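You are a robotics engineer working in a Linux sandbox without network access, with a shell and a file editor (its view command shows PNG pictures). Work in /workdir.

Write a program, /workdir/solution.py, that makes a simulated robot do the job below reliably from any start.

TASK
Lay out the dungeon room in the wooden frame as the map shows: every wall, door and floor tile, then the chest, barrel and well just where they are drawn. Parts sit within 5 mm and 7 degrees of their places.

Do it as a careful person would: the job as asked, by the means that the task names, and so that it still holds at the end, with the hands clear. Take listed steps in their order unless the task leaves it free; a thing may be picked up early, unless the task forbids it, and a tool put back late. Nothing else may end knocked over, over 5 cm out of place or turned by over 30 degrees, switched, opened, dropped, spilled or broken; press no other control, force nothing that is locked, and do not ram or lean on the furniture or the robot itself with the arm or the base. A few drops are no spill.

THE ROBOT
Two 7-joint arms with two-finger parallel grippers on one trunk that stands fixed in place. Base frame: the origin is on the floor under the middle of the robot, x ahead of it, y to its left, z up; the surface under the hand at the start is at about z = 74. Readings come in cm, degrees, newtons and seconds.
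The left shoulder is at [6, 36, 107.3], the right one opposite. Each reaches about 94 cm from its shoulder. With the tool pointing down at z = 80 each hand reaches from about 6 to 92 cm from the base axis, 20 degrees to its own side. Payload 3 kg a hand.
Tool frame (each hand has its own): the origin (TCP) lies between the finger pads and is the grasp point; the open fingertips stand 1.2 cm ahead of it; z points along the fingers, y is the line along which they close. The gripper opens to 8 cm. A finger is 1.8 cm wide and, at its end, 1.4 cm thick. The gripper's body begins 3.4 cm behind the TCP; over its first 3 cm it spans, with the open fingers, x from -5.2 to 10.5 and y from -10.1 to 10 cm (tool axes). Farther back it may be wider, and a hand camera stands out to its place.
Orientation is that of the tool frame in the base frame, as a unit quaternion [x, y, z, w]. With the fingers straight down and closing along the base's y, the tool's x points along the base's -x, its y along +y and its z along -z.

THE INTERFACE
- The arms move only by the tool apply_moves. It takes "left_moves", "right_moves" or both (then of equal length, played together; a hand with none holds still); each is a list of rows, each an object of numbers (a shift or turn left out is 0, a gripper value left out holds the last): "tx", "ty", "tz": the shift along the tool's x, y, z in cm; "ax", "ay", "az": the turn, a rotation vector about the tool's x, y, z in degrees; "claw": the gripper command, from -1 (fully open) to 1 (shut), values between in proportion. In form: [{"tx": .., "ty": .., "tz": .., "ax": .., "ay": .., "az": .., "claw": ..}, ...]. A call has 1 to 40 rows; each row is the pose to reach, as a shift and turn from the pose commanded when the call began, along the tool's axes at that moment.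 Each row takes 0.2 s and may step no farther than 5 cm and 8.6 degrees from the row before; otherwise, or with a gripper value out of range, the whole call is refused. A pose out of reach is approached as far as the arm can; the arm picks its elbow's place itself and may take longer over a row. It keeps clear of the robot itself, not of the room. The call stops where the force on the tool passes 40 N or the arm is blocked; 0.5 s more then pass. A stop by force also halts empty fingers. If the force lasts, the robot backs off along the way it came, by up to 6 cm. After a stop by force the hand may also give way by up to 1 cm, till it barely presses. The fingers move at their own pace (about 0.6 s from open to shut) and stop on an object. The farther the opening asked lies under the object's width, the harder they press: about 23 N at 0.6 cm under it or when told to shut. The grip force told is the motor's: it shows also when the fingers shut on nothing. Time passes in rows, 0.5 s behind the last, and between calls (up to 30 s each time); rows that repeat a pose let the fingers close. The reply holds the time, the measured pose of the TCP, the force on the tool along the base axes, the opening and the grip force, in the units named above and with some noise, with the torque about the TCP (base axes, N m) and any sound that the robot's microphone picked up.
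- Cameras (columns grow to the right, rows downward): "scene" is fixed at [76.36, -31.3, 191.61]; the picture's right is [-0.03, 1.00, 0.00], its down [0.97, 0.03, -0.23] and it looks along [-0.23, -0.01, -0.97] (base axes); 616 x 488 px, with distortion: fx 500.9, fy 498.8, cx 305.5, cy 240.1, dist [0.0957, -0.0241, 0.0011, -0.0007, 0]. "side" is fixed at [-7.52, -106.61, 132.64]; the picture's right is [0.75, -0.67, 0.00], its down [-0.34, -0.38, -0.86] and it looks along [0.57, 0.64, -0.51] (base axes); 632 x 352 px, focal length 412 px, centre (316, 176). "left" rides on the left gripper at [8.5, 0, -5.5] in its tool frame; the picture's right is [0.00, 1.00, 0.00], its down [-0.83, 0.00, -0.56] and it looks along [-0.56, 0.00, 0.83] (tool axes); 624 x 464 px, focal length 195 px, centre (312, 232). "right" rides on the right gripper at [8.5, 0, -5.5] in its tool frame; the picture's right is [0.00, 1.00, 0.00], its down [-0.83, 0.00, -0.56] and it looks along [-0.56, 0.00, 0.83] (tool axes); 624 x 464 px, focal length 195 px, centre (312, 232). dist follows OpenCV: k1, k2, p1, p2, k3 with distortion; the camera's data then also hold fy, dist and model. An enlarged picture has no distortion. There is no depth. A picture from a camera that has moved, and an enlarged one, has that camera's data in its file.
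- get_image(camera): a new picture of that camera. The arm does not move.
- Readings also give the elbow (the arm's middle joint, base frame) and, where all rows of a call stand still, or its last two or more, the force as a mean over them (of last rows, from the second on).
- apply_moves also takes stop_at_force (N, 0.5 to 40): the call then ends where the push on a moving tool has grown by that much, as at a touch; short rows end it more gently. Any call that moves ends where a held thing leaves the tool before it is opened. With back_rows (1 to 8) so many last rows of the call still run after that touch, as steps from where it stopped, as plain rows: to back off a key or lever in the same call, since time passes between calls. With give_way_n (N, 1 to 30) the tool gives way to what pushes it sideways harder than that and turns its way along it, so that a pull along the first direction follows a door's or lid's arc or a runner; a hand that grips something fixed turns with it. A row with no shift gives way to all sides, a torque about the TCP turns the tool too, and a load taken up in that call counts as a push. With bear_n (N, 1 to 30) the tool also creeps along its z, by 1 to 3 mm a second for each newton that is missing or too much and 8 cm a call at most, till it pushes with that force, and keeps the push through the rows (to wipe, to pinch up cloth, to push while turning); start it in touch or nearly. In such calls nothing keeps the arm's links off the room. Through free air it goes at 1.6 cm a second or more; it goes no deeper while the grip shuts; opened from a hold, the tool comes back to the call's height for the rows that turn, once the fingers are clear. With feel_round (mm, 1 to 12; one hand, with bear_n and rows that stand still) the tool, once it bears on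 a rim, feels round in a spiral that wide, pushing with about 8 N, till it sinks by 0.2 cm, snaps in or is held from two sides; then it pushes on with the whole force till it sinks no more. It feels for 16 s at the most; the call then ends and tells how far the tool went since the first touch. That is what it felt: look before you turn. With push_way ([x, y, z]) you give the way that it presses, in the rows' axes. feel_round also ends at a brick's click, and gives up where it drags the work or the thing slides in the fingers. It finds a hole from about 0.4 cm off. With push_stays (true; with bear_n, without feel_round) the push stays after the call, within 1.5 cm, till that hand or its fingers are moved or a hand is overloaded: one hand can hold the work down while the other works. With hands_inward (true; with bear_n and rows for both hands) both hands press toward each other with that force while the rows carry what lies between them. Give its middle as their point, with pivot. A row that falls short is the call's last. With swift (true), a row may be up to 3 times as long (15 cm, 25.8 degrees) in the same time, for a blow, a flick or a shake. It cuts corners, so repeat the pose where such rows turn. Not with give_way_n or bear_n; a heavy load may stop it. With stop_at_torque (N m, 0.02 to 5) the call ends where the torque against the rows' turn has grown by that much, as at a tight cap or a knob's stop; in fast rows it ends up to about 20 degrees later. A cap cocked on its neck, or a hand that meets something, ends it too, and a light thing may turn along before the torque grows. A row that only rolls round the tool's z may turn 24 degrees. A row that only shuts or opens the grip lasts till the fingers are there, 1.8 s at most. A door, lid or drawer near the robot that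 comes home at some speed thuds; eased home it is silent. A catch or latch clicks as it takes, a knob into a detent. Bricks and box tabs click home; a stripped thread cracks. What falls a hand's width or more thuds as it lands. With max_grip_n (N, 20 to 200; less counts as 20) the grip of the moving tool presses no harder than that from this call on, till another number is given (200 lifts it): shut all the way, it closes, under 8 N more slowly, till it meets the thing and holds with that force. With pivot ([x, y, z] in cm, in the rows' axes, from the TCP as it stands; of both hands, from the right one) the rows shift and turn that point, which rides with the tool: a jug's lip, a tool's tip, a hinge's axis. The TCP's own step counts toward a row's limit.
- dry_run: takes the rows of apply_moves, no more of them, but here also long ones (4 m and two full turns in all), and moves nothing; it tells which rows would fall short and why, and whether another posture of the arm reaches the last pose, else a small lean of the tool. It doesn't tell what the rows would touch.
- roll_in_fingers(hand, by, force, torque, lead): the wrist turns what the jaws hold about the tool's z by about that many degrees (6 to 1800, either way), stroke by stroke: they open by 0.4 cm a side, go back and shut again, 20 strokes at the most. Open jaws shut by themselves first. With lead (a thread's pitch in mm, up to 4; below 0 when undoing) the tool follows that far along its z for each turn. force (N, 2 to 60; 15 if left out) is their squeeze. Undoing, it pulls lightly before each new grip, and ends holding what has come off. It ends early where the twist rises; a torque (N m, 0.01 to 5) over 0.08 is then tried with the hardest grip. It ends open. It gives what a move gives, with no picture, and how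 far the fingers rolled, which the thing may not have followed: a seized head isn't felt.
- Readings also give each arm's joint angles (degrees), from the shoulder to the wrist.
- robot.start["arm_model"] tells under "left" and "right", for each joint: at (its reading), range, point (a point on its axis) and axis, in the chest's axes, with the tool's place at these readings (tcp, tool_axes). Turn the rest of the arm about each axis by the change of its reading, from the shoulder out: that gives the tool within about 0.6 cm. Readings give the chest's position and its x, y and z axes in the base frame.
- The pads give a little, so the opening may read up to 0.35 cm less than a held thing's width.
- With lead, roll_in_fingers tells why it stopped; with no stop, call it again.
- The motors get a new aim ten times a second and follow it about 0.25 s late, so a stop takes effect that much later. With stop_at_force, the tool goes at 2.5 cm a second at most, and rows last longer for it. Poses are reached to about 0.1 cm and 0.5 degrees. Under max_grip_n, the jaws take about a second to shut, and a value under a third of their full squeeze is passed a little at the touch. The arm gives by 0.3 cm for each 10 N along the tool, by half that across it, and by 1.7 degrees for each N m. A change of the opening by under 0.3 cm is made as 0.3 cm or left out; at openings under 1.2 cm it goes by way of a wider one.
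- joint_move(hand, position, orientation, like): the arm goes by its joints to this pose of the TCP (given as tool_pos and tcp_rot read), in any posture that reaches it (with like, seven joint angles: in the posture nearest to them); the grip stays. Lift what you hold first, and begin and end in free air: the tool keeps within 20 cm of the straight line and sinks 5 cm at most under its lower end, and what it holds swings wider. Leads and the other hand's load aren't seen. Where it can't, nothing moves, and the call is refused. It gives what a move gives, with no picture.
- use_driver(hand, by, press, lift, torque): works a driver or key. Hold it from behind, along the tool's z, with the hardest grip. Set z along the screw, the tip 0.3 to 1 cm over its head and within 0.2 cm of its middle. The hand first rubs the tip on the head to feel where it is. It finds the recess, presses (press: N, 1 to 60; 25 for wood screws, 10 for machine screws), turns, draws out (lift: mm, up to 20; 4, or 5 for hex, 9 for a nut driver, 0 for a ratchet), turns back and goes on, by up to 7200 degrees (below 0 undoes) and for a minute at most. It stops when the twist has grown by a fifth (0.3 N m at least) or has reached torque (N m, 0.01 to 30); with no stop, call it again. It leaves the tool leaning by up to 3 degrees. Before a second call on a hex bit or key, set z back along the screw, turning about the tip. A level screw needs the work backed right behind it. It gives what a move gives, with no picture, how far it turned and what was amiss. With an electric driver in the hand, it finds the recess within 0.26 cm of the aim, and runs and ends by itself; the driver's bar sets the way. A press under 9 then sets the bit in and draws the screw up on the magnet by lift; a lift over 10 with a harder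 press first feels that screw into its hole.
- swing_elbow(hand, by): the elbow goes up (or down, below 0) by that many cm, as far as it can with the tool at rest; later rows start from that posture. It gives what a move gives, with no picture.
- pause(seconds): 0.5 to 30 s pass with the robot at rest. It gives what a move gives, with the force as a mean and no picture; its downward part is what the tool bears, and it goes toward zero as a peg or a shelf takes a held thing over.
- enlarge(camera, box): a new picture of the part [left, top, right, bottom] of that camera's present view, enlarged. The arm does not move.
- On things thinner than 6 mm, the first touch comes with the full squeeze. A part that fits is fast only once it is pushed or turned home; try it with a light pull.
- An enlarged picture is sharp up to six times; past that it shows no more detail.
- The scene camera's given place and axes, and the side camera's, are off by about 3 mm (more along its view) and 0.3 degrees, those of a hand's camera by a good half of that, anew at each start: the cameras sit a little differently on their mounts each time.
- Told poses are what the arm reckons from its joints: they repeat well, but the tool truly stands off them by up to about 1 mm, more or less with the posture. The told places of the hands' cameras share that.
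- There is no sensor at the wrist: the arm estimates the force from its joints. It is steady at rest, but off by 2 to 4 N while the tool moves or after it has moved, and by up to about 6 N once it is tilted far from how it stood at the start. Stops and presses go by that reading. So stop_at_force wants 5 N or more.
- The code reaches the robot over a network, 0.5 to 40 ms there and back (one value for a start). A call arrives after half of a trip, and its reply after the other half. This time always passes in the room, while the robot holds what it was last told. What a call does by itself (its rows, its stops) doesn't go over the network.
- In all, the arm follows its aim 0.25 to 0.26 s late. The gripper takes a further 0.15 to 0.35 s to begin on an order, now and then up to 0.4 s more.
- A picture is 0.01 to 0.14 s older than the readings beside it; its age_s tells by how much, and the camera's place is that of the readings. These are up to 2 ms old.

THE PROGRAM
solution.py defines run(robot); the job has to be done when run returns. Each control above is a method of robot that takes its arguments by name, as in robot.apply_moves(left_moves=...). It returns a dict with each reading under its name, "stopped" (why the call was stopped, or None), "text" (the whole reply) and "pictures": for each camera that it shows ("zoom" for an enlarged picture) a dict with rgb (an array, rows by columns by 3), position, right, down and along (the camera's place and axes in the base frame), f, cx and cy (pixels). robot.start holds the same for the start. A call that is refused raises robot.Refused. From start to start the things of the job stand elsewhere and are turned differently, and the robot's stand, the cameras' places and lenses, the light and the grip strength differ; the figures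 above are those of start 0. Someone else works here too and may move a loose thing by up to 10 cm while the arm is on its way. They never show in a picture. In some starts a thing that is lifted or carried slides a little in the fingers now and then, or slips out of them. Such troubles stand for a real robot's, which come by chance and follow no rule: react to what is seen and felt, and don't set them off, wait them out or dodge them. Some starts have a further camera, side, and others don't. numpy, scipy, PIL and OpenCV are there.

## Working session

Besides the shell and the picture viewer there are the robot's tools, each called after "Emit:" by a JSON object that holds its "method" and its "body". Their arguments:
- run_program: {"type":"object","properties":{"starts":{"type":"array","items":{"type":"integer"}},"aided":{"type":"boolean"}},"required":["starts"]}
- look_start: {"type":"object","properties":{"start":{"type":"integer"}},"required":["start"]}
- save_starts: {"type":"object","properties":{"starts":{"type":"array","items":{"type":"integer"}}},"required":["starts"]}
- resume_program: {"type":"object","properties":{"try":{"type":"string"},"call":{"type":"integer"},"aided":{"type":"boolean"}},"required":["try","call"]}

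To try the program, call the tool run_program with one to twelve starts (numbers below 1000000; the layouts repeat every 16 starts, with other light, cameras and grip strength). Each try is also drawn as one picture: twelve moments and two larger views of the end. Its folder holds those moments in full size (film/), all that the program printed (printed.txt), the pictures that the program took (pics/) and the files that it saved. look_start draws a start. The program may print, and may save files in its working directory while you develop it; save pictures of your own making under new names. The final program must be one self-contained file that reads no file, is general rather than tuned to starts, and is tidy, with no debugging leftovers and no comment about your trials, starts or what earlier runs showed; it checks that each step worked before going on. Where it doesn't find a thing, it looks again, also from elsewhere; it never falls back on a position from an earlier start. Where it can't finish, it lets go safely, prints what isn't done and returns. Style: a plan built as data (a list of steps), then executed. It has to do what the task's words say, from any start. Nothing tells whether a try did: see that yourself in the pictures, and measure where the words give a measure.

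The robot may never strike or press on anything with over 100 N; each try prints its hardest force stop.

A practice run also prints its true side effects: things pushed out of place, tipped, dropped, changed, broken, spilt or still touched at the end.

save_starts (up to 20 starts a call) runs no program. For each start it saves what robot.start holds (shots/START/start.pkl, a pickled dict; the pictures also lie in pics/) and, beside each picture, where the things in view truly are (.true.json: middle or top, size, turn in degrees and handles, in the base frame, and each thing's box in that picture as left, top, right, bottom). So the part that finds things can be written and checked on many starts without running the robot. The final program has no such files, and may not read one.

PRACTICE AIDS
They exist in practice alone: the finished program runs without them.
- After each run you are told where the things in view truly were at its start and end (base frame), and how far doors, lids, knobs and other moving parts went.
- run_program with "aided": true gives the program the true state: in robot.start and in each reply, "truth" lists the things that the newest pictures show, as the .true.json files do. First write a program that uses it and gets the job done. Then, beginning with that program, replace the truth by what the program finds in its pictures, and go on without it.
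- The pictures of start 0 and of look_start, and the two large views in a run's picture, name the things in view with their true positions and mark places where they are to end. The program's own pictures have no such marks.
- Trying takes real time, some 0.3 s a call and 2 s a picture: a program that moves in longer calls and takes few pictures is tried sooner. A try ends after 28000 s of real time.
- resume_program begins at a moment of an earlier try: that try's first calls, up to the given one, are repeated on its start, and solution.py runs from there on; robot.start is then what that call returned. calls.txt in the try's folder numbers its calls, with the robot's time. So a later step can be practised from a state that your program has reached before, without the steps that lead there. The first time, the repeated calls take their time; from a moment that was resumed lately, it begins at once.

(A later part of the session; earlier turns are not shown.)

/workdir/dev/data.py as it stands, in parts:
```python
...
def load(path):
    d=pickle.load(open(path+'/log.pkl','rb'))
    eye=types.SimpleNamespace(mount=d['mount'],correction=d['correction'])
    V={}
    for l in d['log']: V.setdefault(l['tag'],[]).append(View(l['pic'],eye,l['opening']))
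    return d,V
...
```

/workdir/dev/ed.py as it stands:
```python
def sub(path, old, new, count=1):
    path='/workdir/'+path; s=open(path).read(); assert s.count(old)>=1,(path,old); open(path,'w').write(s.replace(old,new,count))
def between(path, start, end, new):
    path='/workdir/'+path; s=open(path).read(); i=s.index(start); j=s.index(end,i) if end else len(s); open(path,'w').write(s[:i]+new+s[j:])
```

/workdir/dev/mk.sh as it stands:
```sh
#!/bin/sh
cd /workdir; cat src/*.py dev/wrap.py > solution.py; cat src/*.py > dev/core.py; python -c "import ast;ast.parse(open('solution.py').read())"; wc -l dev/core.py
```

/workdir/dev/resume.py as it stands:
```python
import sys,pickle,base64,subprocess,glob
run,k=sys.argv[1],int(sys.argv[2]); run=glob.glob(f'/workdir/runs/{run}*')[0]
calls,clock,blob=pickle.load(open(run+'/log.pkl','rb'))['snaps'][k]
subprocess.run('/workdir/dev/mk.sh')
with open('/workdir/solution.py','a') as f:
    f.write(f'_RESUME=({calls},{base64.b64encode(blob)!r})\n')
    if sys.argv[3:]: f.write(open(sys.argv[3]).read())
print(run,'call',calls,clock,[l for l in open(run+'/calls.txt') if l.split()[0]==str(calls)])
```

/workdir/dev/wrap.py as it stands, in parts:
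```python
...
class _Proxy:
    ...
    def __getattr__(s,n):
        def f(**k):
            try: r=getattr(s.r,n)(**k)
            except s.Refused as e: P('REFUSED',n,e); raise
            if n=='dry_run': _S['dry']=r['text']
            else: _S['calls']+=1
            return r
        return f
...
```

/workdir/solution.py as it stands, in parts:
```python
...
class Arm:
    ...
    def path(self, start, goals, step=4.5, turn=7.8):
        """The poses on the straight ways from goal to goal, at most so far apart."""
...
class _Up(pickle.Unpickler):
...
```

```bash
cd /workdir; cat src/j_plan.py src/l_job.py
```

```text
# ---------------------------------------------------------------------------- the plan

PITCH = TILE - 0.02         # tiles are laid edge to edge about the middle of the frame
FINGER_ROOM = 2.2           # the last floor tile is set down this far out, then pushed home
IN_PLACE = (0.38, 0.3, 5.5)  # how far off its place a piece may seem: sideways, upward, turned


class Step:
    patience = 10               # how often it is tried before the job is given up


@dataclass(frozen=True)
class Recover(Step):
    """Empty the hand and look closely wherever something went wrong."""
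    patience = 30

    def __str__(self):
        return "recovering"


@dataclass(frozen=True)
class Survey(Step):
    """Find the pieces on the mat."""
    patience = 4

    def __str__(self):
        return "finding the pieces"


@dataclass(frozen=True)
class Tidy(Step):
    """Stand the pieces that have fallen on the mat again."""

    def __str__(self):
        return "picking up what fell"


@dataclass(frozen=True)
class KeepInReach(Step):
    """Move a prop if the finished walls would stand in the way of taking it."""
    kind: str

    def __str__(self):
        return f"keeping the {self.kind} in reach"


@dataclass(frozen=True)
class Lay(Step):
    """Put a piece of this kind at (x, y, z, yaw) of the frame."""
    kind: str
    place: tuple
    outward: tuple = (0, 0)     # from where a tile comes up against those before it
    aside: tuple = (0.0, 0.0)   # how far off its place it is set down, to be pushed from there

    def __str__(self):
        return f"the {self.kind} at ({self.place[0]:.1f}, {self.place[1]:.1f})"


@dataclass(frozen=True)
class Push(Step):
    """Slide a floor tile home if it lies off its place."""
    lay: Lay

    def __str__(self):
        return f"pushing {self.lay} home"


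@dataclass(frozen=True)
class Check(Step):
    """Look the finished room over."""

    def __str__(self):
        return "the last check"


def tile_at(drawing, row, column, aside=(0.0, 0.0)):
    """The step that lays the tile of one cell."""
    middle = np.array([row, column]) - (CELLS - 1) / 2
    border = np.where(np.abs(middle) > CELLS / 2 - 1, np.sign(middle), 0)
    door = (row, column) in drawing.doors
    facing = np.degrees(np.arctan2(border[1], border[0]))
    if border.all():
        kind, yaw = "door corner" if door else "corner", facing - 135
    elif border.any():
        kind, yaw = "door" if door else "wall", facing - 90
    else:
        kind, yaw = "grate" if (row, column) in drawing.grates else "flagstone", 0.0
    return Lay(kind, (*middle * PITCH, 0.0, yaw), tuple(np.sign(middle)), aside)


def build_plan(drawing):
    """Floor first, while the fingers still fit beside it; then sides, corners and props."""
    floor = [(2, 2), (2, 1), (1, 2), (1, 1, (0.0, -FINGER_ROOM))]
    sides = [(3, 1), (3, 2), (2, 0), (1, 0), (2, 3), (1, 3), (0, 1), (0, 2)]
    corner_cells = [(3, 0), (3, 3), (0, 0), (0, 3)]
    return [Recover(), Survey(), Tidy(),
            *joined((lay, Push(lay)) for lay in (tile_at(drawing, *cell) for cell in floor)),
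            *(KeepInReach(kind) for kind in PROPS),
            *(tile_at(drawing, *cell) for cell in sides + corner_cells),
            *(Lay(kind, (x, y, PAVING, yaw)) for kind in PROPS for x, y, yaw in [drawing.props[kind]]),
            Check()]


def ways_in(step, scene):
    """The ways to bring a piece into the frame: from outside, low, and against its neighbours."""
    def out(pose, offset):
        return shifted(*scene.frame.pose[:3, :2] @ offset) @ pose

    def tipped(pose, rise, angle):
        return raised(pose, rise) @ about((0, -HALF, 0), shifted(turn=(angle, 0, 0)))

    form, outward = FORMS[step.kind], np.array(step.outward, float)
    offsets = [(2.0, 2.0), (0.45, 2.0), (2.0, 0.45)] if form in (STRAIGHT, CORNER) else []
    ways = []
    for turn in range(0, 360, form.period or 90):
        place = out(scene.in_frame(step.place), step.aside) @ upright(yaw=turn)
        if form is STRAIGHT:
            # Tipped inward, its floor meets the tiles inside while its wall still clears the rim.
            ends = [(tipped(place, 0.5, max(angle, 5)), tipped(place, 0, angle), angle / 4)
                    for angle in (0, 2.5, 5, 8)]
        else:
            ends = [(raised(place, RIM + 0.3 if form is CORNER else 0.35), place, 0.0)]
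        for (low, last, cost), offset in itertools.product(
                ends, offsets + [(0.45, 0.45), (0.45, 0.0), (0.0, 0.45), (0.0, 0.0)]):
            far = out(at_height(low, place[2, 3] + RIM + HEADROOM + 0.1), outward * offset)
            near = out(low, outward * np.minimum(offset, 0.45))
            inner = carried(near, form.probes + 0.3 * np.sign(form.probes) * (1, 1, 0))
            if all(piece.gap_to(inner) > -0.12 for piece in scene.laid):
                ways.append(Way([far, near, low, last], cost + (4 - sum(offset)) / 5 + 2 * offset.count(0),
                                out(np.eye(4), outward)[:3, 3], place[2, 3]))
    return ways


# ---------------------------------------------------------------------------- executing the plan

class Job:
    """Always does the first step of the plan that is not done; a step may come undone again."""

    def __init__(self, worker, plan):
        self.worker, self.scene, self.plan = worker, worker.scene, plan
        self.lays = [step for step in plan if isinstance(step, Lay)]
        self.pieces = {}            # for each Lay, the piece that was put there
        self.doubts = []            # places that have to be inspected
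        self.tried, self.finished = set(), set()
        self.attempts = Counter()   # for each step, while so many pieces are laid
        self.actions = {Recover: self.recover, Survey: self.survey, Tidy: self.tidy, Lay: self.lay,
                        Push: self.push, KeepInReach: self.keep_in_reach, Check: self.check}

    def is_done(self, step):
        match step:
            case Recover():
                return not (self.worker.hold or self.doubts)
            case Survey():
                return not self.wanted() - self.stock()
            case Tidy():
                return not self.scene.astray()
            case Lay():
                return self.pieces.get(step) in self.scene.laid
            case Push(lay):
                return self.is_done(lay) and self.pieces[lay].is_at(self.goal(lay), 0.36, 0.3, 5)
        return step in self.finished

    def undone(self):
        return [step for step in self.plan if not self.is_done(step)]

    def goal(self, lay):
        return self.scene.in_frame(lay.place)

    def wanted(self):
        return Counter(lay.kind for lay in self.lays if not self.is_done(lay))

    def stock(self):
        return Counter(piece.kind for piece in self.scene.loose)

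    def execute(self):
        while undone := self.undone():
            step = undone[0]
            self.tried.add(step)
            self.attempts[step, len(self.scene.laid)] += 1
            if self.attempts[step, len(self.scene.laid)] > step.patience:
                raise Stuck(f"{step} failed too often")
            try:
                self.actions[type(step)](step)
            except (Trouble, self.worker.arm.robot.Refused) as trouble:
                print(f"{step}: {trouble}")
                if getattr(trouble, "place", None) is not None:
                    self.doubts.append(trouble.place)
            self.accept()

    def accept(self):
        """Count the pieces as laid that are seen to lie where a step has tried to put them."""
        for lay in self.lays:
            bounds = (FINGER_ROOM + 1, 0.3, 15) if Push(lay) in self.plan else IN_PLACE
            for piece in self.scene.loose:
                if (lay in self.tried and not self.is_done(lay) and piece.kind == lay.kind
                        and piece.is_at(self.goal(lay), *bounds)):
                    self.scene.loose.remove(piece)
                    self.scene.laid.append(piece)
                    self.pieces = {other: own for other, own in self.pieces.items() if own is not piece}
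                    self.pieces[lay] = piece

    def recover(self, _):
        if self.worker.hold:
            return self.worker.lay_down()
        self.worker.rise()
        place = self.doubts[0]
        self.doubts = [other for other in self.doubts if length((other - place)[:2]) > 6]
        self.worker.inspect(place)

    def survey(self, step):
        """Look over the whole mat, and again at what is unclear; inspect what may be missing."""
        worker, scene = self.worker, self.scene
        views = worker.look_over_mat((0, 6, -6)[(self.attempts[step, len(scene.laid)] - 1) % 3])
        for side in (1, -1, 0):
            scene.recognise(views)
            missing, surplus = self.wanted() - self.stock(), self.stock() - self.wanted()
            unclear = [piece for piece in scene.loose if piece.kind is None or piece.doubtful
                       or (side < 0 and missing and piece.kind in surplus)]
            if not side or not (unclear or missing):
                break
            views += filter(None, [worker.look_at_faces(piece, side) for piece in unclear])
        if missing:
            strangers = joined(sorted((piece for piece in scene.loose if piece.kind == kind),
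                                      key=attrgetter("match"))[:count] for kind, count in surplus.items())
            scene.loose = [piece for piece in scene.loose if piece not in strangers]
            scene.lost = [Body(FORMS[kind], np.eye(4), kind) for kind in missing.elements()]
            self.doubts += [piece.place for piece in strangers or [scene.frame]]

    def tidy(self, _):
        self.worker.set_aside(max(self.scene.astray(), key=attrgetter("bottom")))

    def lay(self, step):
        worker = self.worker
        pieces = [piece for piece in self.scene.loose if piece.kind == step.kind]
        move = worker.planner.best_move(pieces, ways_in(step, self.scene))
        if move is None:
            worker.set_aside(max(pieces, key=lambda piece: worker.arm.leeway(hand_pose(piece.place))))
        elif move.blockers:
            worker.set_aside(move.blockers[0])
        else:
            worker.carry_out(move)

    def push(self, step):
        self.worker.push(self.pieces[step.lay], self.goal(step.lay))

    def keep_in_reach(self, step):
        finished = Scene(self.scene.frame.pose, self.scene.board.pose)
        finished.laid = [Body(FORMS[lay.kind], self.goal(lay)) for lay in self.lays if lay.kind not in PROPS]
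        planner = Planner(finished, self.worker.arm)
        prop = next(piece for piece in self.scene.loose if piece.kind == step.kind)
        if planner.best_move([prop], planner.ways_aside(prop)):
            self.finished.add(step)
        else:
            self.worker.set_aside(prop)

    def check(self, step):
        for prop in [piece for piece in self.scene.laid if piece.kind in PROPS]:
            self.scene.lose(prop)
        self.worker.inspect(self.scene.frame.place)
        self.accept()
        if self.undone() == [step]:
            self.finished.add(step)


def run(robot):
    arm, job = Arm(robot, "right"), None
    try:
        other = Arm(robot, "left")
        other.move(hand_pose((32, min(other.pose[1, 3], 20), 112)), hand_pose((30, 34, 112)))
        eye = Eye(robot, arm)
        scene, drawing = orient(arm, eye)
        job = Job(Worker(arm, eye, scene), build_plan(drawing))
        job.execute()
        print("The room is laid out.")
    except (Stuck, robot.Refused) as reason:
        print(f"Stopped: {reason}. Not done:", "; ".join(map(str, job.undone())) if job else "everything")
    with suppress(Trouble, robot.Refused):
        if job and job.worker.hold:
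            job.worker.put_down_here()
    arm.move(at_height(arm.pose, max(arm.pose[2, 3], TABLE_ABOUT + 16)), hand_pose((45, -36, 102)))
```

```bash
cd /workdir; cat src/k_work.py
```

```text
# ---------------------------------------------------------------------------- looking and handling

def orient(arm, eye):
    """Find and measure the frame and the map. Returns the scene and what the map shows."""
    def look_from(pose, points=None):
        if stopped := arm.move(pose):
            raise Stuck(stopped)
        arm.square_elbow()
        return eye.look(points)

    for x, y in ((48, -36), (50, -22), (48, -50), (56, -36)):
        views = [look_from(hand_pose((x, y, TABLE_ABOUT + 28)))]
        frame = find_frame(views[0])
        if frame is not None:
            break
    else:
        raise Stuck("the frame was not found")
    rim = carried(frame, corners(grown(FRAME.blocks[0], 0.8)))
    for yaw, x, lean in ((-90, 0, 0), (0, -4, -28), (0, 0, 0), (90, 0, 0), (180, 0, 0)):
        views.append(look_from(frame @ hand_pose((x, 0, 14), yaw, lean), rim))
    for x, y, z in ((-5, 6, 29), (-9, 0, 27), (-7, 14, 27), (-7, -8, 30)):
        views.append(look_from(frame @ hand_pose((x, y, z), 0, 40)))
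        frame, eye.correction, misfit = calibrate(views, frame)
        board = find_board(views[-1])
        if board is not None and misfit < 0.6:
            view = eye.look(carried(board, PLAN_CORNERS * 1.15))
            board = find_board(view)
            if board is not None and (drawing := read_map(view, board)):
                return Scene(frame, board), drawing
    raise Stuck("the map could not be read")


@dataclass
class Hold:
    """A piece in the fingers."""
    piece: Body
    grasp: Grasp
    hand: np.ndarray        # the hand's pose in the piece's axes, as last seen
    skin: Skin = None


class Worker:
    """Looks at pieces and handles them, and keeps the scene up to date."""

    # Where the hand looks over the mat from: radius and bearing from the shoulder, turn and lean.
    LOOKOUTS = ([(34, bearing, 0, 0) for bearing in (-56, -28, 0, 28, 56)]
                + [(52, bearing, 0, 0) for bearing in (48, 18, -18, -48)]
                + [(64, -36, 0, 0), (64, 32, 0, 0)]
                + [(74, bearing, 180, -18) for bearing in (35, 17, -20, -38)])

    def __init__(self, arm, eye, scene):
        self.arm, self.eye, self.scene = arm, eye, scene
        self.planner = Planner(scene, arm)
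        self.hold = None

    def lost(self, piece, what):
        """Note that the piece has to be looked for. Returns the trouble to raise."""
        self.scene.lose(piece)
        return Trouble(f"the {piece.kind} {what}", piece.middle)

    # ---- moving

    def feel(self):
        """Keep the held piece with the hand, and notice when it is gone."""
        if hold := self.hold:
            hold.piece.pose = self.arm.pose @ inverse(hold.hand)
            if self.arm.opening < hold.grasp.width - 0.65 or self.arm.dropped:
                self.hold = None
                raise self.lost(hold.piece, "slipped out of the fingers")

    def press(self, *goals, **options):
        """Move where a stop is no trouble. Returns why it stopped early, or None."""
        stopped = self.arm.move(*goals, **options)
        self.feel()
        return stopped

    def move(self, *goals, **options):
        if stopped := self.press(*goals, **options):
            raise Trouble(stopped, self.arm.pose[:3, 3])

    def go(self, goal, opening=None):
        if self.arm.wound and not self.hold:
            self.travel(self.arm.home, opening)
            self.arm.unwind()
        self.travel(goal, opening)

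    def travel(self, goal, opening):
        load = self.hold and self.hold.piece
        poses = self.planner.route(goal, max(self.arm.opening, opening or 0), load)
        if poses is None:
            raise Trouble("there is no free way for the hand")
        self.move(*poses, opening=opening, step=2.8 if load else 4.5)
        self.arm.square_elbow()
        self.feel()

    def rise(self):
        """Go straight up till the fingers are over the walls."""
        clear = self.scene.table + FRAME_FLOOR + WALL_TOP + TIP + 0.8
        if self.arm.pose[2, 3] < clear:
            self.move(at_height(self.arm.pose, clear), step=1.5)

    # ---- looking

    def look_from(self, poses, points=None):
        """A view from the first of these poses that the hand can get to, or None."""
        for pose in poses:
            if self.planner.is_free(pose, 2.5) and self.planner.route(pose, WIDE_OPEN):
                self.go(pose, WIDE_OPEN)
                return self.eye.look(points)
        return None

    def close_up(self, piece, margin=1.0):
        return self.eye.look(carried(piece.pose, corners(grown(piece.form.bounds, margin))))

    def look_over_mat(self, shift):
        arm, table = self.arm, self.scene.table
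        views = [self.look_from(hand_pose(arm.around(radius - back, bearing + shift, table + z),
                                          bearing + shift + turn, lean)
                                for back, z in ((0, 26), (4, 30)))
                 for radius, bearing, turn, lean in self.LOOKOUTS]
        return [view for view in views if view]

    def look_at_faces(self, piece, side):
        """A view in which a face of the piece's wall shows, or None."""
        return self.look_from(piece.pose @ upright(yaw=side * yaw) @ hand_pose((x, 0, 13), 0, lean)
                              for x, lean in ((-1, 0), (2, -15), (-6, 20), (7, -35))
                              for yaw in (90, 60, -90, -120))

    def inspect(self, place):
        """Measure the heights around a place from three sides, and revise the scene by them."""
        arm, relief = self.arm, Relief(self.scene.table)
        bearing = arm.bearing(place)
        radius = np.clip(length((place - arm.shoulder)[:2]), 34, 70)
        turns = sorted((-90, 20, 130), reverse=bool(arm.roll(arm.pose) > 0))
        for turn in turns:
            first = self.look_from(hand_pose(arm.around(radius - back, bearing, relief.table + 16 + up),
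                                             bearing + turn)
                                   for back, up in ((0, 0), (3, 1), (6, 2), (10, 4), (15, 6)))
            if first:
                middle, views = arm.pose, [first]
                for x, y in ((-1.0, 1.75), (-1.0, -1.75), (2.0, 0.0)):
                    self.move(middle @ shifted(x, y))
                    views.append(self.eye.look())
                relief.add(views)
        if relief.views:
            self.scene.revise(relief, place)

    def confirm(self, piece, view):
        """See that the piece, and those by it, stand as they are thought to."""
        scene, before = self.scene, piece.pose
        if scene.fit(piece, [view], (0.5, 0.25, 0.15)) < 0.55:
            piece.pose = before
            if not piece.inspected:
                raise self.lost(piece, "is not where it was seen")
        elif not piece.inspected and (spot := scene.surprise(view, piece.place)) is not None:
            piece.inspected = True
            raise Trouble(f"something by the {piece.kind} has moved", spot)

    def look_at_held(self):
        view = self.close_up(self.hold.piece)
        self.feel()
        return view

    def shifted_too_far(self):
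        self.press(self.arm.pose)
        return Trouble(f"the {self.hold.piece.kind} has shifted too far in the fingers")

    def watch(self):
        """See how the held tile lies in the fingers now."""
        hold, view = self.hold, self.look_at_held()
        pose, likeness = hold.skin.find(view, hold.piece, *Skin.IN_FINGERS)
        if likeness < Skin.ALIKE:
            raise self.shifted_too_far()
        hold.piece.pose, hold.hand = pose, inverse(pose) @ view.hand

    def find_again(self, piece, skin):
        """See where a piece that was let go lies now."""
        pose, likeness = skin.find(self.close_up(piece), piece, *Skin.LET_GO)
        if likeness < Skin.ALIKE:
            raise self.lost(piece, "is not where it was left")
        piece.pose = pose

    # ---- handling

    def take(self, piece, grasp):
        arm, scene = self.arm, self.scene
        self.go(self.planner.backed_off(piece.pose @ grasp.before), grasp.opening)
        if scene.on_mat(piece):
            self.confirm(piece, self.eye.look())
        piece.inspected, hand = False, piece.pose @ grasp.before
        above = self.planner.backed_off(hand)
        if not (stopped := arm.move(above, above, hand, stop_at_force=10)):
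            arm.grip(0)
        if stopped or not -0.45 < arm.opening - grasp.width < 0.35:
            arm.grip(grasp.opening)
            arm.move(above, step=1.5)
            raise self.lost(piece, "was not between the fingers")
        scene.loose.remove(piece)
        self.hold = Hold(piece, grasp, grasp.pose)
        if not grasp.square:
            self.feel()

    def memorise(self):
        """Measure the piece that was just gripped on the mat, and note how it looks."""
        hold = self.hold
        view = self.close_up(hold.piece)
        if self.scene.fit(hold.piece, [view], (0.4, 0.2, 0.1)) < 0.55:
            self.let_go()
            raise self.lost(hold.piece, "is not gripped as planned")
        hold.hand, hold.skin = inverse(hold.piece.pose) @ view.hand, Skin(view, hold.piece)

    def let_go(self):
        hold, self.hold = self.hold, None
        self.scene.loose.append(hold.piece)
        self.arm.grip(min(hold.grasp.width + 0.8, WIDE_OPEN))
        self.rise()

    def seat(self, way, bias):
        """Bring the held piece down a way into the frame. Returns whether it sits at the end."""
        hold = self.hold
        self.watch()
        if not self.planner.allows(hold, way):
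            raise Trouble(f"the {hold.piece.kind} has turned too far in the fingers")
        far, near, low, last = (shifted(*bias * way.outward) @ pose for pose in way.hands(hold.hand))
        self.press(far, far, near, near, low, low, last, raised(last, -0.08), step=0.3, stop_at_force=9)
        self.watch()
        return hold.piece.is_at(way.poses[-1], 0.3, 0.22, 4.0)

    def put_tile(self, way):
        """Set the held tile into the frame, let it go and see that it stays."""
        hold, piece = self.hold, self.hold.piece
        self.memorise()
        self.go(way.hands(hold.hand)[0])
        for bias in (0.0, 0.1, -0.1, 0.0):
            if self.seat(way, bias):
                break
            far = way.hands(hold.hand)[0]
            self.move(*[at_height(self.arm.pose, far[2, 3])] * 2, far, step=0.5)
        else:
            raise Trouble(f"the {piece.kind} does not go down", piece.place)
        self.let_go()
        piece.pose = upright(*piece.place[:2], way.level, yaw_of(piece.pose))
        self.find_again(piece, hold.skin)

    def put_prop(self, way):
        """Stand the held prop in the room, let it go and see where it stays."""
        hold, prop = self.hold, self.hold.piece
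        self.memorise()
        above, *_, last = way.hands(hold.hand)
        self.go(above)
        colours = self.scene.colours(prop, [self.look_at_held()])
        if colours.overlap(prop.pose, colours.views) < Colours.ALIKE:
            raise self.shifted_too_far()
        self.press(above, above, raised(last, -0.08), step=0.3, stop_at_force=9)
        self.let_go()
        prop.pose = way.poses[-1]
        overlap, prop.pose = self.scene.colours(prop, [self.close_up(prop, 2.0)]).fitted(prop.pose)
        if overlap < Colours.ALIKE or not prop.is_at(way.poses[-1], *IN_PLACE):
            raise self.lost(prop, "does not stand where it was left")

    def put_down(self, way):
        """Lower the held piece onto the mat, let it go and see how it stands."""
        piece, (above, last) = self.hold.piece, way.hands(self.hold.hand)
        self.go(above)
        self.press(raised(last, -0.3), step=0.25, stop_at_force=8)
        self.let_go()
        piece.pose = way.poses[-1]
        if tilt_of(piece.pose) > 1:
            raise self.lost(piece, "is let go on its edge or side")
        self.confirm(piece, self.close_up(piece, 2.5))

    def carry_out(self, move):
        try:
            self.take(move.piece, move.grasp)
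            put_in = self.put_prop if move.piece.kind in PROPS else self.put_tile
            (put_in if move.way.precise else self.put_down)(move.way)
        except Trouble:
            self.planner.setbacks[move.piece, move.grasp.approach] += 1
            raise

    def set_aside(self, piece):
        """Move the piece to a free spot; or first what is in the way of that."""
        for _ in range(4):
            move = self.planner.move_aside(piece)
            if move is None:
                break
            if not move.blockers:
                return self.carry_out(move)
            piece = move.blockers[0]
        self.drag(piece)
        raise self.lost(piece, "could not be taken where it lay")

    def drag(self, piece):
        """Put a fingertip on the piece and draw it into the open, if that can be done."""
        if not (drag := self.planner.drag(piece)):
            return
        (hand, shift), before = drag, piece.middle
        self.go(self.planner.backed_off(hand), WIDE_OPEN)
        if self.scene.on_mat(piece):
            self.confirm(piece, self.eye.look())
        hand = shifted(*piece.middle - before) @ hand
        above = self.planner.backed_off(hand)
        self.move(above, above, raised(hand, 0.6), stop_at_force=10)
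        self.press(raised(hand, -0.6), step=0.1, stop_at_force=6)
        hand = raised(self.arm.pose, -0.12)
        self.press(hand, hand, shifted(*shift) @ hand, step=0.4, stop_at_force=20)
        piece.pose = shifted(*(self.arm.pose - hand)[:2, 3]) @ piece.pose
        self.move(raised(self.arm.pose, 0.6), self.planner.backed_off(self.arm.pose), step=1.0)

    def lay_down(self):
        """Put the held piece on a free spot of the mat, as near to upright as the hand allows."""
        piece = self.hold.piece
        for landing in landings(piece):
            ways = sorted(self.planner.ways_aside(piece, landing),
                          key=lambda way: way.cost + length(turn_of(inverse(piece.pose) @ way.poses[0])) / 90)
            for way in ways:
                if hand_tilt(way.hands(self.hold.hand)[0]) < 62 and self.planner.allows(self.hold, way):
                    return self.put_down(way)
        self.put_down_here()
        raise self.lost(piece, "found no room on the mat")

    def put_down_here(self):
        """Lower the held piece till it meets something, and let it go."""
        self.press(raised(self.arm.pose, self.scene.table - self.hold.piece.bottom),
                   step=0.25, stop_at_force=6)
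        self.let_go()

    def push(self, tile, goal):
        """Slide a floor tile with the fingertips, along the side on which it is farthest off."""
        miss = goal[:3, 3] - tile.place
        direction = max((side * goal[:3, axis] for axis in (0, 1) for side in (-1, 1)), key=miss.dot)
        tips = tile.place - direction * (HALF + 0.9) + (0.25 + TIP) * UP
        shift = direction * (direction @ miss)
        for turn in (0, 180):
            yaw = np.degrees(np.arctan2(direction[1], direction[0])) + turn
            start, end = hand_pose(tips - 0.6 * direction, yaw), hand_pose(tips + shift, yaw)
            blockers = self.scene.blockers(hands([start], 1.5), -0.1)
            if blockers is not None and self.arm.leeway(start) > 0:
                break
        else:
            raise self.lost(tile, "cannot be pushed where it lies")
        if blockers:
            return self.set_aside(blockers[0])
        self.go(raised(start, 3.0), 1.5)
        skin = Skin(self.close_up(tile), tile)
        self.move(start, stop_at_force=10)
        self.press(end, step=0.25, stop_at_force=10)
        back = shifted(*-0.4 * direction) @ self.arm.pose
        self.move(back, back, raised(back, 3.0), step=1.0)
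        tile.pose = shifted(*tile.place + shift - goal[:3, 3]) @ goal @ upright(
            yaw=90 * round(yaw_of(inverse(goal) @ tile.pose) / 90))
        self.find_again(tile, skin)
```

```bash
cd /workdir; python dev/resume.py 012 47; grep -n "STEP #4[5-9]" runs/012_start0/log.txt; python - <<'E'
import os
os.chdir('/tmp')
src=open('/workdir/solution.py').read()
g={'__name__':'sol'}
import sys,types
m=types.ModuleType('sol'); sys.modules['sol']=m
exec(compile(src,'solution.py','exec'),m.__dict__)
d=m._Up(m.io.BytesIO(m.zlib.decompress(m.base64.b64decode(m._RESUME[1])))).load()
print(d.keys(), d['job'].keys(), len(d['job']['scene'].laid), [p.kind for p in d['job']['scene'].loose])
E
```

```text
2490 dev/core.py
/workdir/runs/012_start0 call 683 1253.3 ['683 1175.1 s enlarge\n']
383:[1198 p266] STEP #45 recovering
386:[1226 p278] STEP #46 the corner at (-7.6, 7.6)
397:[1253 p283] STEP #47 the chest at (2.6, 2.6)
408:[1279 p288] STEP #48 recovering
411:[1307 p300] STEP #49 picking up what fell
dict_keys(['job', 'setbacks', 'hold', 'shoulder', 'eye']) dict_keys(['scene', 'plan', 'lays', 'pieces', 'doubts', 'tried', 'finished', 'attempts']) 16 ['well', 'chest', 'barrel']
```

```bash
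cd /workdir; awk '$2>1240 && $2<1262' runs/012_start0/calls.txt; sed -n 383,400p runs/012_start0/log.txt; grep -c dry_run runs/012_start0/calls.txt; head -3 runs/012_start0/calls.txt
```

```text
736 1241.8 s apply_moves
737 1243.2 s swing_elbow
738 1243.2 s enlarge
739 1249.5 s apply_moves
740 1249.5 s enlarge
741 1252.2 s apply_moves
742 1253.3 s apply_moves
743 1253.3 s enlarge
744 1253.8 s dry_run
745 1258.8 s apply_moves
746 1258.8 s enlarge
[1198 p266] STEP #45 recovering
[1226 p278]   through []
[1226 p278]  REVISE 0s at [ 36.2 -22.6  76.2] [267, 271, 275] [] lost []
[1226 p278] STEP #46 the corner at (-7.6, 7.6)
[1226 p278]   dry run refuses [ 38.45 -20.46  79.15] [ -0.     0.   180.09] 9.7 from [ 36.25 -20.36  90.09] [ -0.38   0.25 -66.33] right hand would fall short: row 5, 6, 7 (row 5: joint 3, 7 at its end (1 is at the shoulder); short by 0.3 cm and 127.0 degrees; another posture of the arm reaches the last pose)
[1226 p278]  MOVE corner (38.1,-22.4,74.0 y0 t0) hand [ 0.  0. 90.] -> (53.6,-29.3,74.9 y-0 t0) [ 0. -0. 90.] w1.06 c0.0 s0,0 way0.0 
[1234 p279]   fit 1.00 moved [-0.06 -0.02  0.48]
[1239 p279]   grip 0 -> 1.09 22.4 [-1.0, 0.4, -0.8]
[1239 p280]   fit 1.00 moved [-0.12 -0.02  0.01]
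[1243 p281]   skin 0.83 in hand axes [-0.08  0.    0.03 -0.    0.22 -0.  ] at [-9.62  9.66  1.94 -0.24  0.   -0.16]
[1250 p282]   skin 0.61 in hand axes [ 0.    0.   -0.06  0.   -0.47  0.  ] at [-7.59  7.6   0.02  0.18 -0.13  0.37]
[1250 p282]   seat True [-0.    0.01  0.02  0.18 -0.13  0.37] [-2.0, 2.3, -0.4]
[1252 p282]   grip 1.86 -> 1.9 0.1 [-1.8, 2.8, -0.5]
[1253 p283]   skin 0.66 in hand axes [-0.02 -0.02  0.    0.    0.   -0.06] at [-7.57  7.63 -0.    0.   -0.    0.43]
[1253 p283] STEP #47 the chest at (2.6, 2.6)
[1253 p283]  MOVE chest (54.7,-9.5,74.0 y60 t0) hand [ -0.  -0. -30.] -> (63.7,-34.4,75.8 y90 t0) [-0. -0. -0.] w2.96 c0.0 s0,0 way0.6 
[1259 p284]   fit 0.94 moved [ 0.02  0.1  -3.71]
[1264 p284]   grip 0 -> 2.92 23.6 [0.9, 1.7, 0.9]
79
1 3.0 s apply_moves
2 3.9 s apply_moves
3 3.9 s enlarge
```

```bash
cd /workdir; python - <<'E'
import sys; sys.path.insert(0,'dev')
from ed import *
sub('dev/wrap.py',"""            if n=='dry_run': _S['dry']=r['text']
            else: _S['calls']+=1
""","""            if n=='dry_run': _S['dry']=r['text']
            _S['calls']+=1
""")
E
python dev/resume.py 012 47; sed -i 's/^_RESUME=(683,/_RESUME=(743,/' solution.py; tail -c 300 solution.py | head -c 100; grep -n "^_RESUME" solution.py | cut -c1-60
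```

```text
2490 dev/core.py
/workdir/runs/012_start0 call 683 1253.3 ['683 1175.1 s enlarge\n']
AAAAAAAAAAAAAAAAAAAAAAAAAAAAAAAAAAAAAAAAAAAAAAAAAAAAAAAAAAAAAAAAAAAAAAAAAAAAAAAAAAAAAAAAAAAAAAAAAAAA2601:_RESUME=(743,b'eJzt2nl8VNXdMPAEEgjggh9XFJHVFzfKohRBMkPC
```

Emit:
{"method": "resume_program", "body": {"try": "012_start0", "call": 743}}

```text
start 0: the program ran to its end; ended at 1738 s after 305 calls; force stops 0; side effects: none; picture: runs/015_start0/film.png
truly, at the start (base frame, cm): flagstone tile middle [62.7, -14.5, 74.4], turned 11.0 degrees; iron grate tile middle [40.9, -48.1, 74.4], turned 131.0 degrees; flagstone tile middle [51.7, -17.5, 74.4], turned -11.0 degrees; flagstone tile middle [76.3, -63.0, 74.4], turned 100.0 degrees; straight wall tile middle [63.5, -5.9, 76.9], turned -167.0 degrees; double door corner tile middle [50.8, -55.4, 76.9], turned 133.0 degrees; blind corner tile middle [38.4, -10.9, 76.9], turned -160.0 degrees; straight wall tile middle [41.7, -37.6, 76.9], turned -90.0 degrees; straight wall tile middle [47.6, 9.8, 76.9], turned -176.0 degrees; door wall tile middle [52.0, -70.4, 76.9], turned 39.0 degrees; straight wall tile middle [41.1, -25.0, 76.9], turned -88.0 degrees; straight wall tile middle [34.4, -73.1, 76.9], turned -121.0 degrees; straight wall tile middle [59.0, 11.0, 76.9], turned 130.0 degrees; blind corner tile middle [66.3, -54.9, 76.9], turned 29.0 degrees; door wall tile middle [76.6, 1.7, 76.9], turned 119.0 degrees; blind corner tile middle [30.6, -44.7, 76.9], turned -159.0 degrees
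truly, at the end (base frame, cm): flagstone tile middle [58.8, -34.5, 75.3], turned 90.0 degrees; iron grate tile middle [63.8, -39.1, 75.8], turned 90.0 degrees; flagstone tile middle [63.9, -34.5, 75.3], turned 0.0 degrees; flagstone tile middle [58.7, -39.6, 75.3], turned -1.0 degrees; straight wall tile middle [58.7, -44.7, 77.8], turned 179.0 degrees; double door corner tile middle [69.0, -29.4, 77.8], turned -90.0 degrees; blind corner tile middle [53.7, -29.4, 77.8], turned 0.0 degrees; straight wall tile middle [68.9, -39.6, 77.8], turned -90.0 degrees; straight wall tile middle [58.8, -29.2, 77.8], turned 0.0 degrees; door wall tile middle [63.8, -44.7, 77.8], turned 179.0 degrees; straight wall tile middle [69.0, -34.5, 77.8], turned -90.0 degrees; straight wall tile middle [53.6, -39.6, 77.8], turned 90.0 degrees; straight wall tile middle [63.9, -29.3, 77.8], turned 0.0 degrees; blind corner tile middle [68.9, -44.7, 77.8], turned -180.0 degrees; door wall tile middle [53.6, -34.5, 77.8], turned 90.0 degrees; blind corner tile middle [53.5, -44.6, 77.8], turned 90.0 degrees
picking up what fell: the barrel is let go on its edge or side
picking up what fell: the barrel is let go on its edge or side
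picking up what fell: the barrel is let go on its edge or side
picking up what fell: the barrel is let go on its edge or side
picking up what fell: the barrel is let go on its edge or side
done
```

```bash
cd /workdir; cat runs/015_start0/log.txt | cut -c1-260
```

```text
[1253 p-1] STEP #0 the chest at (2.6, 2.6) j [-24.  16.  29.] off [0. 0. 0.]
[1253 p-1]  MOVE chest (54.7,-9.5,74.0 y60 t0) hand [ -0.  -0. -30.] -> (63.7,-34.4,75.8 y90 t0) [-0. -0. -0.] w2.96 c0.0 s0,0 way0.6 
[1258 p0]   fit 0.85 moved [ 0.03  0.11 -3.84]
[1264 p0]   grip 0 -> 2.92 22.5 [1.1, 2.7, 0.3]
[1264 p1]   fit 1.00 moved [ 0.04 -0.06 -1.94]
[1269 p2]   colour in hand 0.98
[1272 p2]   grip 3.76 -> 3.74 0.0 [-0.3, 3.1, 2.3]
[1274 p3]   colour fit 0.95 [0.04 0.   0.   0.   0.   0.81]
[1274 p3] STEP #1 the barrel at (-2.6, 2.6) j [-11.  28.  12.] off [-0.01 -0.01  0.02]
[1274 p3]  MOVE barrel (46.9,-87.1,74.0 y-6 t0) hand [ 0. -0. 84.] -> (58.6,-34.3,75.8 y-0 t0) [ 0. -0. 90.] w2.14 c0.0 s0,0 way0.6 
[1279 p4]   fit 1.00 moved [-0.02 -0.02  0.91]
[1284 p4]   grip 0 -> 2.01 22.8 [1.3, 0.9, 0.5]
[1284 p5]   fit 1.00 moved [ 0.   -0.1  14.45]
[1292 p6]   colour in hand 0.86
[1296 p6]   grip 2.94 -> 2.92 0.1 [0.5, 1.3, -1.4]
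[1298 p7]   colour fit 0.85 [ 0.1   0.06  0.    0.    0.   -2.4 ]
[1298 p7] STEP #2 the well at (-2.6, -2.6) j [-22.  23.  22.] off [0.03 0.04 0.02]
[1298 p7]  MOVE well (64.4,-69.3,74.0 y-2 t0) hand [ -0.   0. -92.] -> (58.6,-39.5,75.8 y-0 t0) [ -0.   0. -90.] w3.20 c0.0 s0,0 way0.6 
[1305 p8]   fit 1.00 moved [0.05 0.05 1.44]
[1310 p8]   grip 0 -> 3.16 23.1 [-0.7, 2.3, 1.1]
[1310 p9]   fit 0.97 moved [ 0.1  -0.01  2.02]
[1316 p10]   colour in hand 0.92
[1320 p10]   grip 4.0 -> 4.05 0.1 [-0.2, 2.5, -0.6]
[1321 p11]   colour fit 0.95 [0.05 0.01 0.   0.   0.   0.4 ]
[1321 p11] STEP #3 the last check j [  7.  21. -10.] off [-0.05  0.04  0.  ]
[1346 p23]   through []
[1346 p23]   colour chest 0.93 (63.8,-34.3,75.8 y90 t0)
[1346 p23]   colour barrel 0.81 (58.7,-34.2,78.6 y59 t180)
[1346 p23]   colour well 0.93 (58.6,-39.6,75.8 y-3 t0)
[1346 p23]   colour barrel 0.81 (58.7,-34.2,78.6 y59 t180)
[1346 p23]   colour well 0.93 (58.6,-39.6,75.8 y-3 t0)
[1346 p23]   colour barrel 0.81 (58.7,-34.2,78.6 y59 t180)
[1346 p23]  REVISE 13s at [ 61.1 -36.9  74.9] [12, 16, 20] ['chest(63.7,-34.3,75.8 y91 t0)->(63.8,-34.3,75.8 y90 t0)', 'barrel(58.7,-34.3,75.8 y-3 t0)->(58.7,-34.2,78.6 y59 t180)', 'well(58.6,-39.5,75.8 y0 t0)->(58.6,-39.6,75.8 y-3 t0)'] lost []
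[1346 p23] STEP #5 picking up what fell j [-18.  17.  16.] off [-0.02  0.08  0.  ]
[1346 p23]  MOVE barrel (58.7,-34.2,78.6 y59 t180) hand [ -0.  -0. 149.] -> (56.9,-13.3,76.8 y60 t180) [ -0.  -0. 150.] w2.14 c2.7 s0.0,0 way0.0 ASIDE
[1369 p23]   grip 0 -> 2.01 23.2 [-0.4, 2.1, 0.5]
[1377 p23]   grip 2.94 -> 2.99 0.2 [0.4, 2.6, -0.6]
[1379 p23] TROUBLE the barrel is let go on its edge or side [ 56.96 -13.32  75.44]
[1379 p23] STEP #6 recovering j [ 1. 27. 22.] off [-0.02  0.08  0.  ]
[1404 p35]   through []
[1404 p35]   colour barrel 0.8 (57.1,-13.3,76.8 y30 t180)
[1404 p35]  REVISE 2s at [ 57.  -13.3  75.4] [24, 28, 32] ['barrel(56.9,-13.3,76.8 y60 t180)->(57.1,-13.3,76.8 y30 t180)'] lost []
[1404 p35] STEP #7 picking up what fell j [27. 16. -1.] off [-0.06  0.01  0.02]
[1404 p35]  MOVE barrel (57.1,-13.3,76.8 y30 t180) hand [-0. -0. 30.] -> (57.8,-8.4,76.8 y30 t180) [-0. -0. 30.] w2.14 c1.7 s0.0,0 way0.0 ASIDE
[1413 p36]   fit 1.00 moved [-0.06 -0.03 -0.41]
[1419 p36]   grip 0 -> 2.01 22.7 [-0.8, 1.5, -0.2]
[1423 p36]   STOP stopped in row 10 (right hand): the force on the tool changed by as much as was asked; the commanded pose now  [57.73 -8.48 75.47] [-1.7, 2.6, -1.3] 2.01
[1425 p36]   grip 2.94 -> 3.03 0.0 [-1.4, 2.4, -1.5]
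[1426 p36] TROUBLE the barrel is let go on its edge or side [57.76 -8.48 75.44]
[1426 p36] STEP #8 recovering j [15. 29. 12.] off [-0.01  0.04  0.01]
[1454 p48]   through []
[1454 p48]   colour barrel 0.81 (57.8,-8.4,76.8 y32 t180)
[1454 p48]  REVISE 3s at [57.8 -8.5 75.4] [37, 41, 45] ['barrel(57.8,-8.4,76.8 y30 t180)->(57.8,-8.4,76.8 y32 t180)'] lost []
[1454 p48] STEP #9 picking up what fell j [-3. 25. 30.] off [-0.03  0.09  0.01]
[1454 p48]  MOVE barrel (57.8,-8.4,76.8 y32 t180) hand [-0. -0. 32.] -> (59.6,-12.1,76.8 y30 t180) [-0. -0. 30.] w2.14 c1.7 s0.0,0 way0.0 ASIDE
[1465 p49]   fit 1.00 moved [-0.04  0.   -0.08]
[1471 p49]   grip 0 -> 2.01 22.8 [0.2, 3.2, -0.7]
[1475 p49]   STOP stopped in row 10 (right hand): the force on the tool changed by as much as was asked; the commanded pose now  [ 59.5  -12.15  75.38] [-0.7, 0.5, 0.2] 2.01
[1476 p49]   grip 2.94 -> 2.92 0.0 [-0.8, 0.5, 0.0]
[1478 p49] TROUBLE the barrel is let go on its edge or side [ 59.56 -12.16  75.44]
[1478 p49] STEP #10 recovering j [18. 28.  6.] off [-0.01  0.01 -0.  ]
[1507 p61]   through []
[1507 p61]   colour barrel 0.81 (59.6,-12.0,76.8 y60 t180)
[1507 p61]  REVISE 2s at [ 59.6 -12.2  75.4] [50, 54, 58] ['barrel(59.6,-12.1,76.8 y30 t180)->(59.6,-12.0,76.8 y60 t180)'] lost []
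[1507 p61] STEP #11 picking up what fell j [ 2. 23. 21.] off [-0.    0.11  0.02]
[1507 p61]  MOVE barrel (59.6,-12.0,76.8 y60 t180) hand [ -0.  -0. 150.] -> (55.2,-9.8,76.8 y60 t180) [ -0.  -0. 150.] w2.14 c1.7 s0.0,0 way0.0 ASIDE
[1514 p62]   fit 1.00 moved [-0.05  0.02 -0.96]
[1519 p62]   grip 0 -> 2.01 22.9 [0.0, 0.0, -0.2]
[1524 p62]   STOP stopped in row 10 (right hand): the force on the tool changed by as much as was asked; the commanded pose now  [55.31 -9.82 75.46] [-2.3, -0.2, -1.0] 2.01
[1525 p62]   grip 2.94 -> 2.92 0.0 [-2.3, -0.1, -1.3]
[1527 p62] TROUBLE the barrel is let go on its edge or side [55.25 -9.82 75.44]
[1527 p62] STEP #12 recovering j [ 7. 26. 20.] off [-0.03  0.08  0.  ]
[1552 p74]   through []
[1552 p74]   colour barrel 0.82 (55.3,-9.8,74.0 y94 t0)
[1552 p74]  REVISE 2s at [55.3 -9.8 75.4] [63, 67, 71] ['barrel(55.2,-9.8,76.8 y60 t180)->(55.3,-9.8,74.0 y94 t0)'] lost []
[1552 p74] STEP #13 the barrel at (-2.6, 2.6) j [32. 16. -2.] off [-0.06 -0.01  0.04]
[1552 p74]  MOVE barrel (55.3,-9.8,74.0 y94 t0) hand [ 0. -0.  4.] -> (58.6,-34.3,75.8 y90 t0) [-0. -0. -0.] w2.14 c0.0 s0,0 way0.6 
[1560 p75]   fit 1.00 moved [-0.03  0.06 -1.26]
[1566 p75]   grip 0 -> 2.01 23.6 [0.1, 1.5, 0.9]
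[1566 p76]   fit 1.00 moved [  0.11   0.09 -14.77]
[1570 p77]   colour in hand 0.84
[1573 p77]   STOP stopped in row 10 (right hand): the force on the tool changed by as much as was asked; the commanded pose now  [ 58.67 -34.4   77.93] [-0.8, 2.1, 1.1] 2.01
[1574 p77]   grip 2.94 -> 3.03 0.1 [-0.8, 2.1, 0.7]
[1575 p78]   colour fit 0.8 [ 0.14 -0.09  0.    0.    0.   -4.12]
[1575 p78] STEP #14 the last check j [-5. 21.  6.] off [ 0.02 -0.03  0.01]
[1603 p90]   through []
[1603 p90]   colour chest 0.93 (63.8,-34.3,75.8 y91 t0)
[1603 p90]   colour well 0.93 (58.6,-39.6,75.8 y-3 t0)
[1603 p90]   colour barrel 0.82 (58.7,-34.2,78.6 y19 t180)
[1603 p90]   colour well 0.93 (58.6,-39.6,75.8 y-3 t0)
[1603 p90]   colour barrel 0.82 (58.7,-34.2,78.6 y19 t180)
[1603 p90]   colour barrel 0.82 (58.7,-34.2,78.6 y19 t180)
[1603 p90]  REVISE 14s at [ 61.1 -36.9  74.9] [79, 83, 87] ['chest(63.8,-34.3,75.8 y90 t0)->(63.8,-34.3,75.8 y91 t0)', 'well(58.6,-39.6,75.8 y-3 t0)->(58.6,-39.6,75.8 y-3 t0)', 'barrel(58.7,-34.2,75.8 y86 t0)->(58.7,-34.2,78.6 y19 t180)'] lost []
[1603 p90] STEP #16 picking up what fell j [-18.  17.  16.] off [0.01 0.08 0.03]
[1603 p90]   dry run refuses [ 58.52 -33.72  78.04] [ -0.    -0.   -71.18] 7.9 from [ 62.42 -38.4   90.05] [  0.04   0.14 129.04] right hand would fall short: row 24, 25, 26, 27, 28 (row 24: joint 7 at its end (1 is at the shoulder); short by 0.3 cm and 46.0 d
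[1603 p90]   dry run refuses [ 58.96 -35.01  77.85] [ -0.    -0.   -71.18] 8.1 from [ 62.42 -38.4   90.05] [  0.04   0.14 129.04] right hand would fall short: row 24, 25, 26, 27, 28 (row 24: joint 7 at its end (1 is at the shoulder); short by 0.1 cm and 48.0 d
[1603 p90]  MOVE barrel (58.7,-34.2,78.6 y19 t180) hand [ -0.  -0. 199.] -> (57.0,-13.3,76.8 y0 t180) [ -0.   0. 180.] w2.14 c2.7 s0.0,0 way0.0 ASIDE
[1629 p90]   grip 0 -> 2.01 22.9 [-0.8, 2.4, -1.0]
[1637 p90]   grip 2.94 -> 3.03 0.1 [-1.3, 2.5, 0.8]
[1638 p90] TROUBLE the barrel is let go on its edge or side [ 56.96 -13.32  75.44]
[1638 p90] STEP #17 recovering j [-2. 28. 25.] off [0.01 0.08 0.03]
[1664 p102]   through []
[1664 p102]   colour barrel 0.81 (56.9,-13.3,74.0 y-49 t0)
[1664 p102]  REVISE 2s at [ 57.  -13.3  75.4] [91, 95, 99] ['barrel(57.0,-13.3,76.8 y0 t180)->(56.9,-13.3,74.0 y-49 t0)'] lost []
[1664 p102] STEP #18 the barrel at (-2.6, 2.6) j [29. 16. -3.] off [-0.07  0.01  0.02]
[1664 p102]  MOVE barrel (56.9,-13.3,74.0 y-49 t0) hand [ 0. -0. 71.] -> (58.6,-34.3,75.8 y-90 t0) [ 0. -0. 30.] w2.14 c0.0 s0,0 way0.6 
[1675 p103]   fit 1.00 moved [-0.03 -0.02 -0.1 ]
[1680 p103]   grip 0 -> 2.01 23.3 [0.8, 0.8, -0.6]
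[1680 p104]   fit 1.00 moved [ 0.05 -0.12 14.48]
[1684 p105]   colour in hand 0.86
[1688 p105]   grip 2.94 -> 2.92 0.1 [1.0, 2.1, -1.4]
[1689 p106]   colour fit 0.79 [-0.03  0.12  0.    0.    0.   -4.19]
[1689 p106] STEP #19 the last check j [-2. 21.  4.] off [-0.    0.01  0.03]
[1717 p118]   through []
[1717 p118]   colour chest 0.92 (63.8,-34.3,75.8 y91 t0)
[1717 p118]   colour well 0.93 (58.6,-39.6,75.8 y2 t0)
[1717 p118]   colour barrel 0.83 (58.7,-34.3,75.8 y36 t0)
[1717 p118]   colour chest 0.92 (63.8,-34.3,75.8 y91 t0)
[1717 p118]   colour barrel 0.83 (58.7,-34.3,75.8 y36 t0)
[1717 p118]   colour barrel 0.83 (58.7,-34.3,75.8 y36 t0)
[1717 p118]  REVISE 15s at [ 61.1 -36.9  74.9] [107, 111, 115] ['chest(63.8,-34.3,75.8 y91 t0)->(63.8,-34.3,75.8 y91 t0)', 'well(58.6,-39.6,75.8 y-3 t0)->(58.6,-39.6,75.8 y2 t0)', 'barrel(58.7,-34.3,75.8 y-94 t0)->(58.7,-34.3,75.8 y36 t0)'] lost []
[1738 p118] real time 553
```

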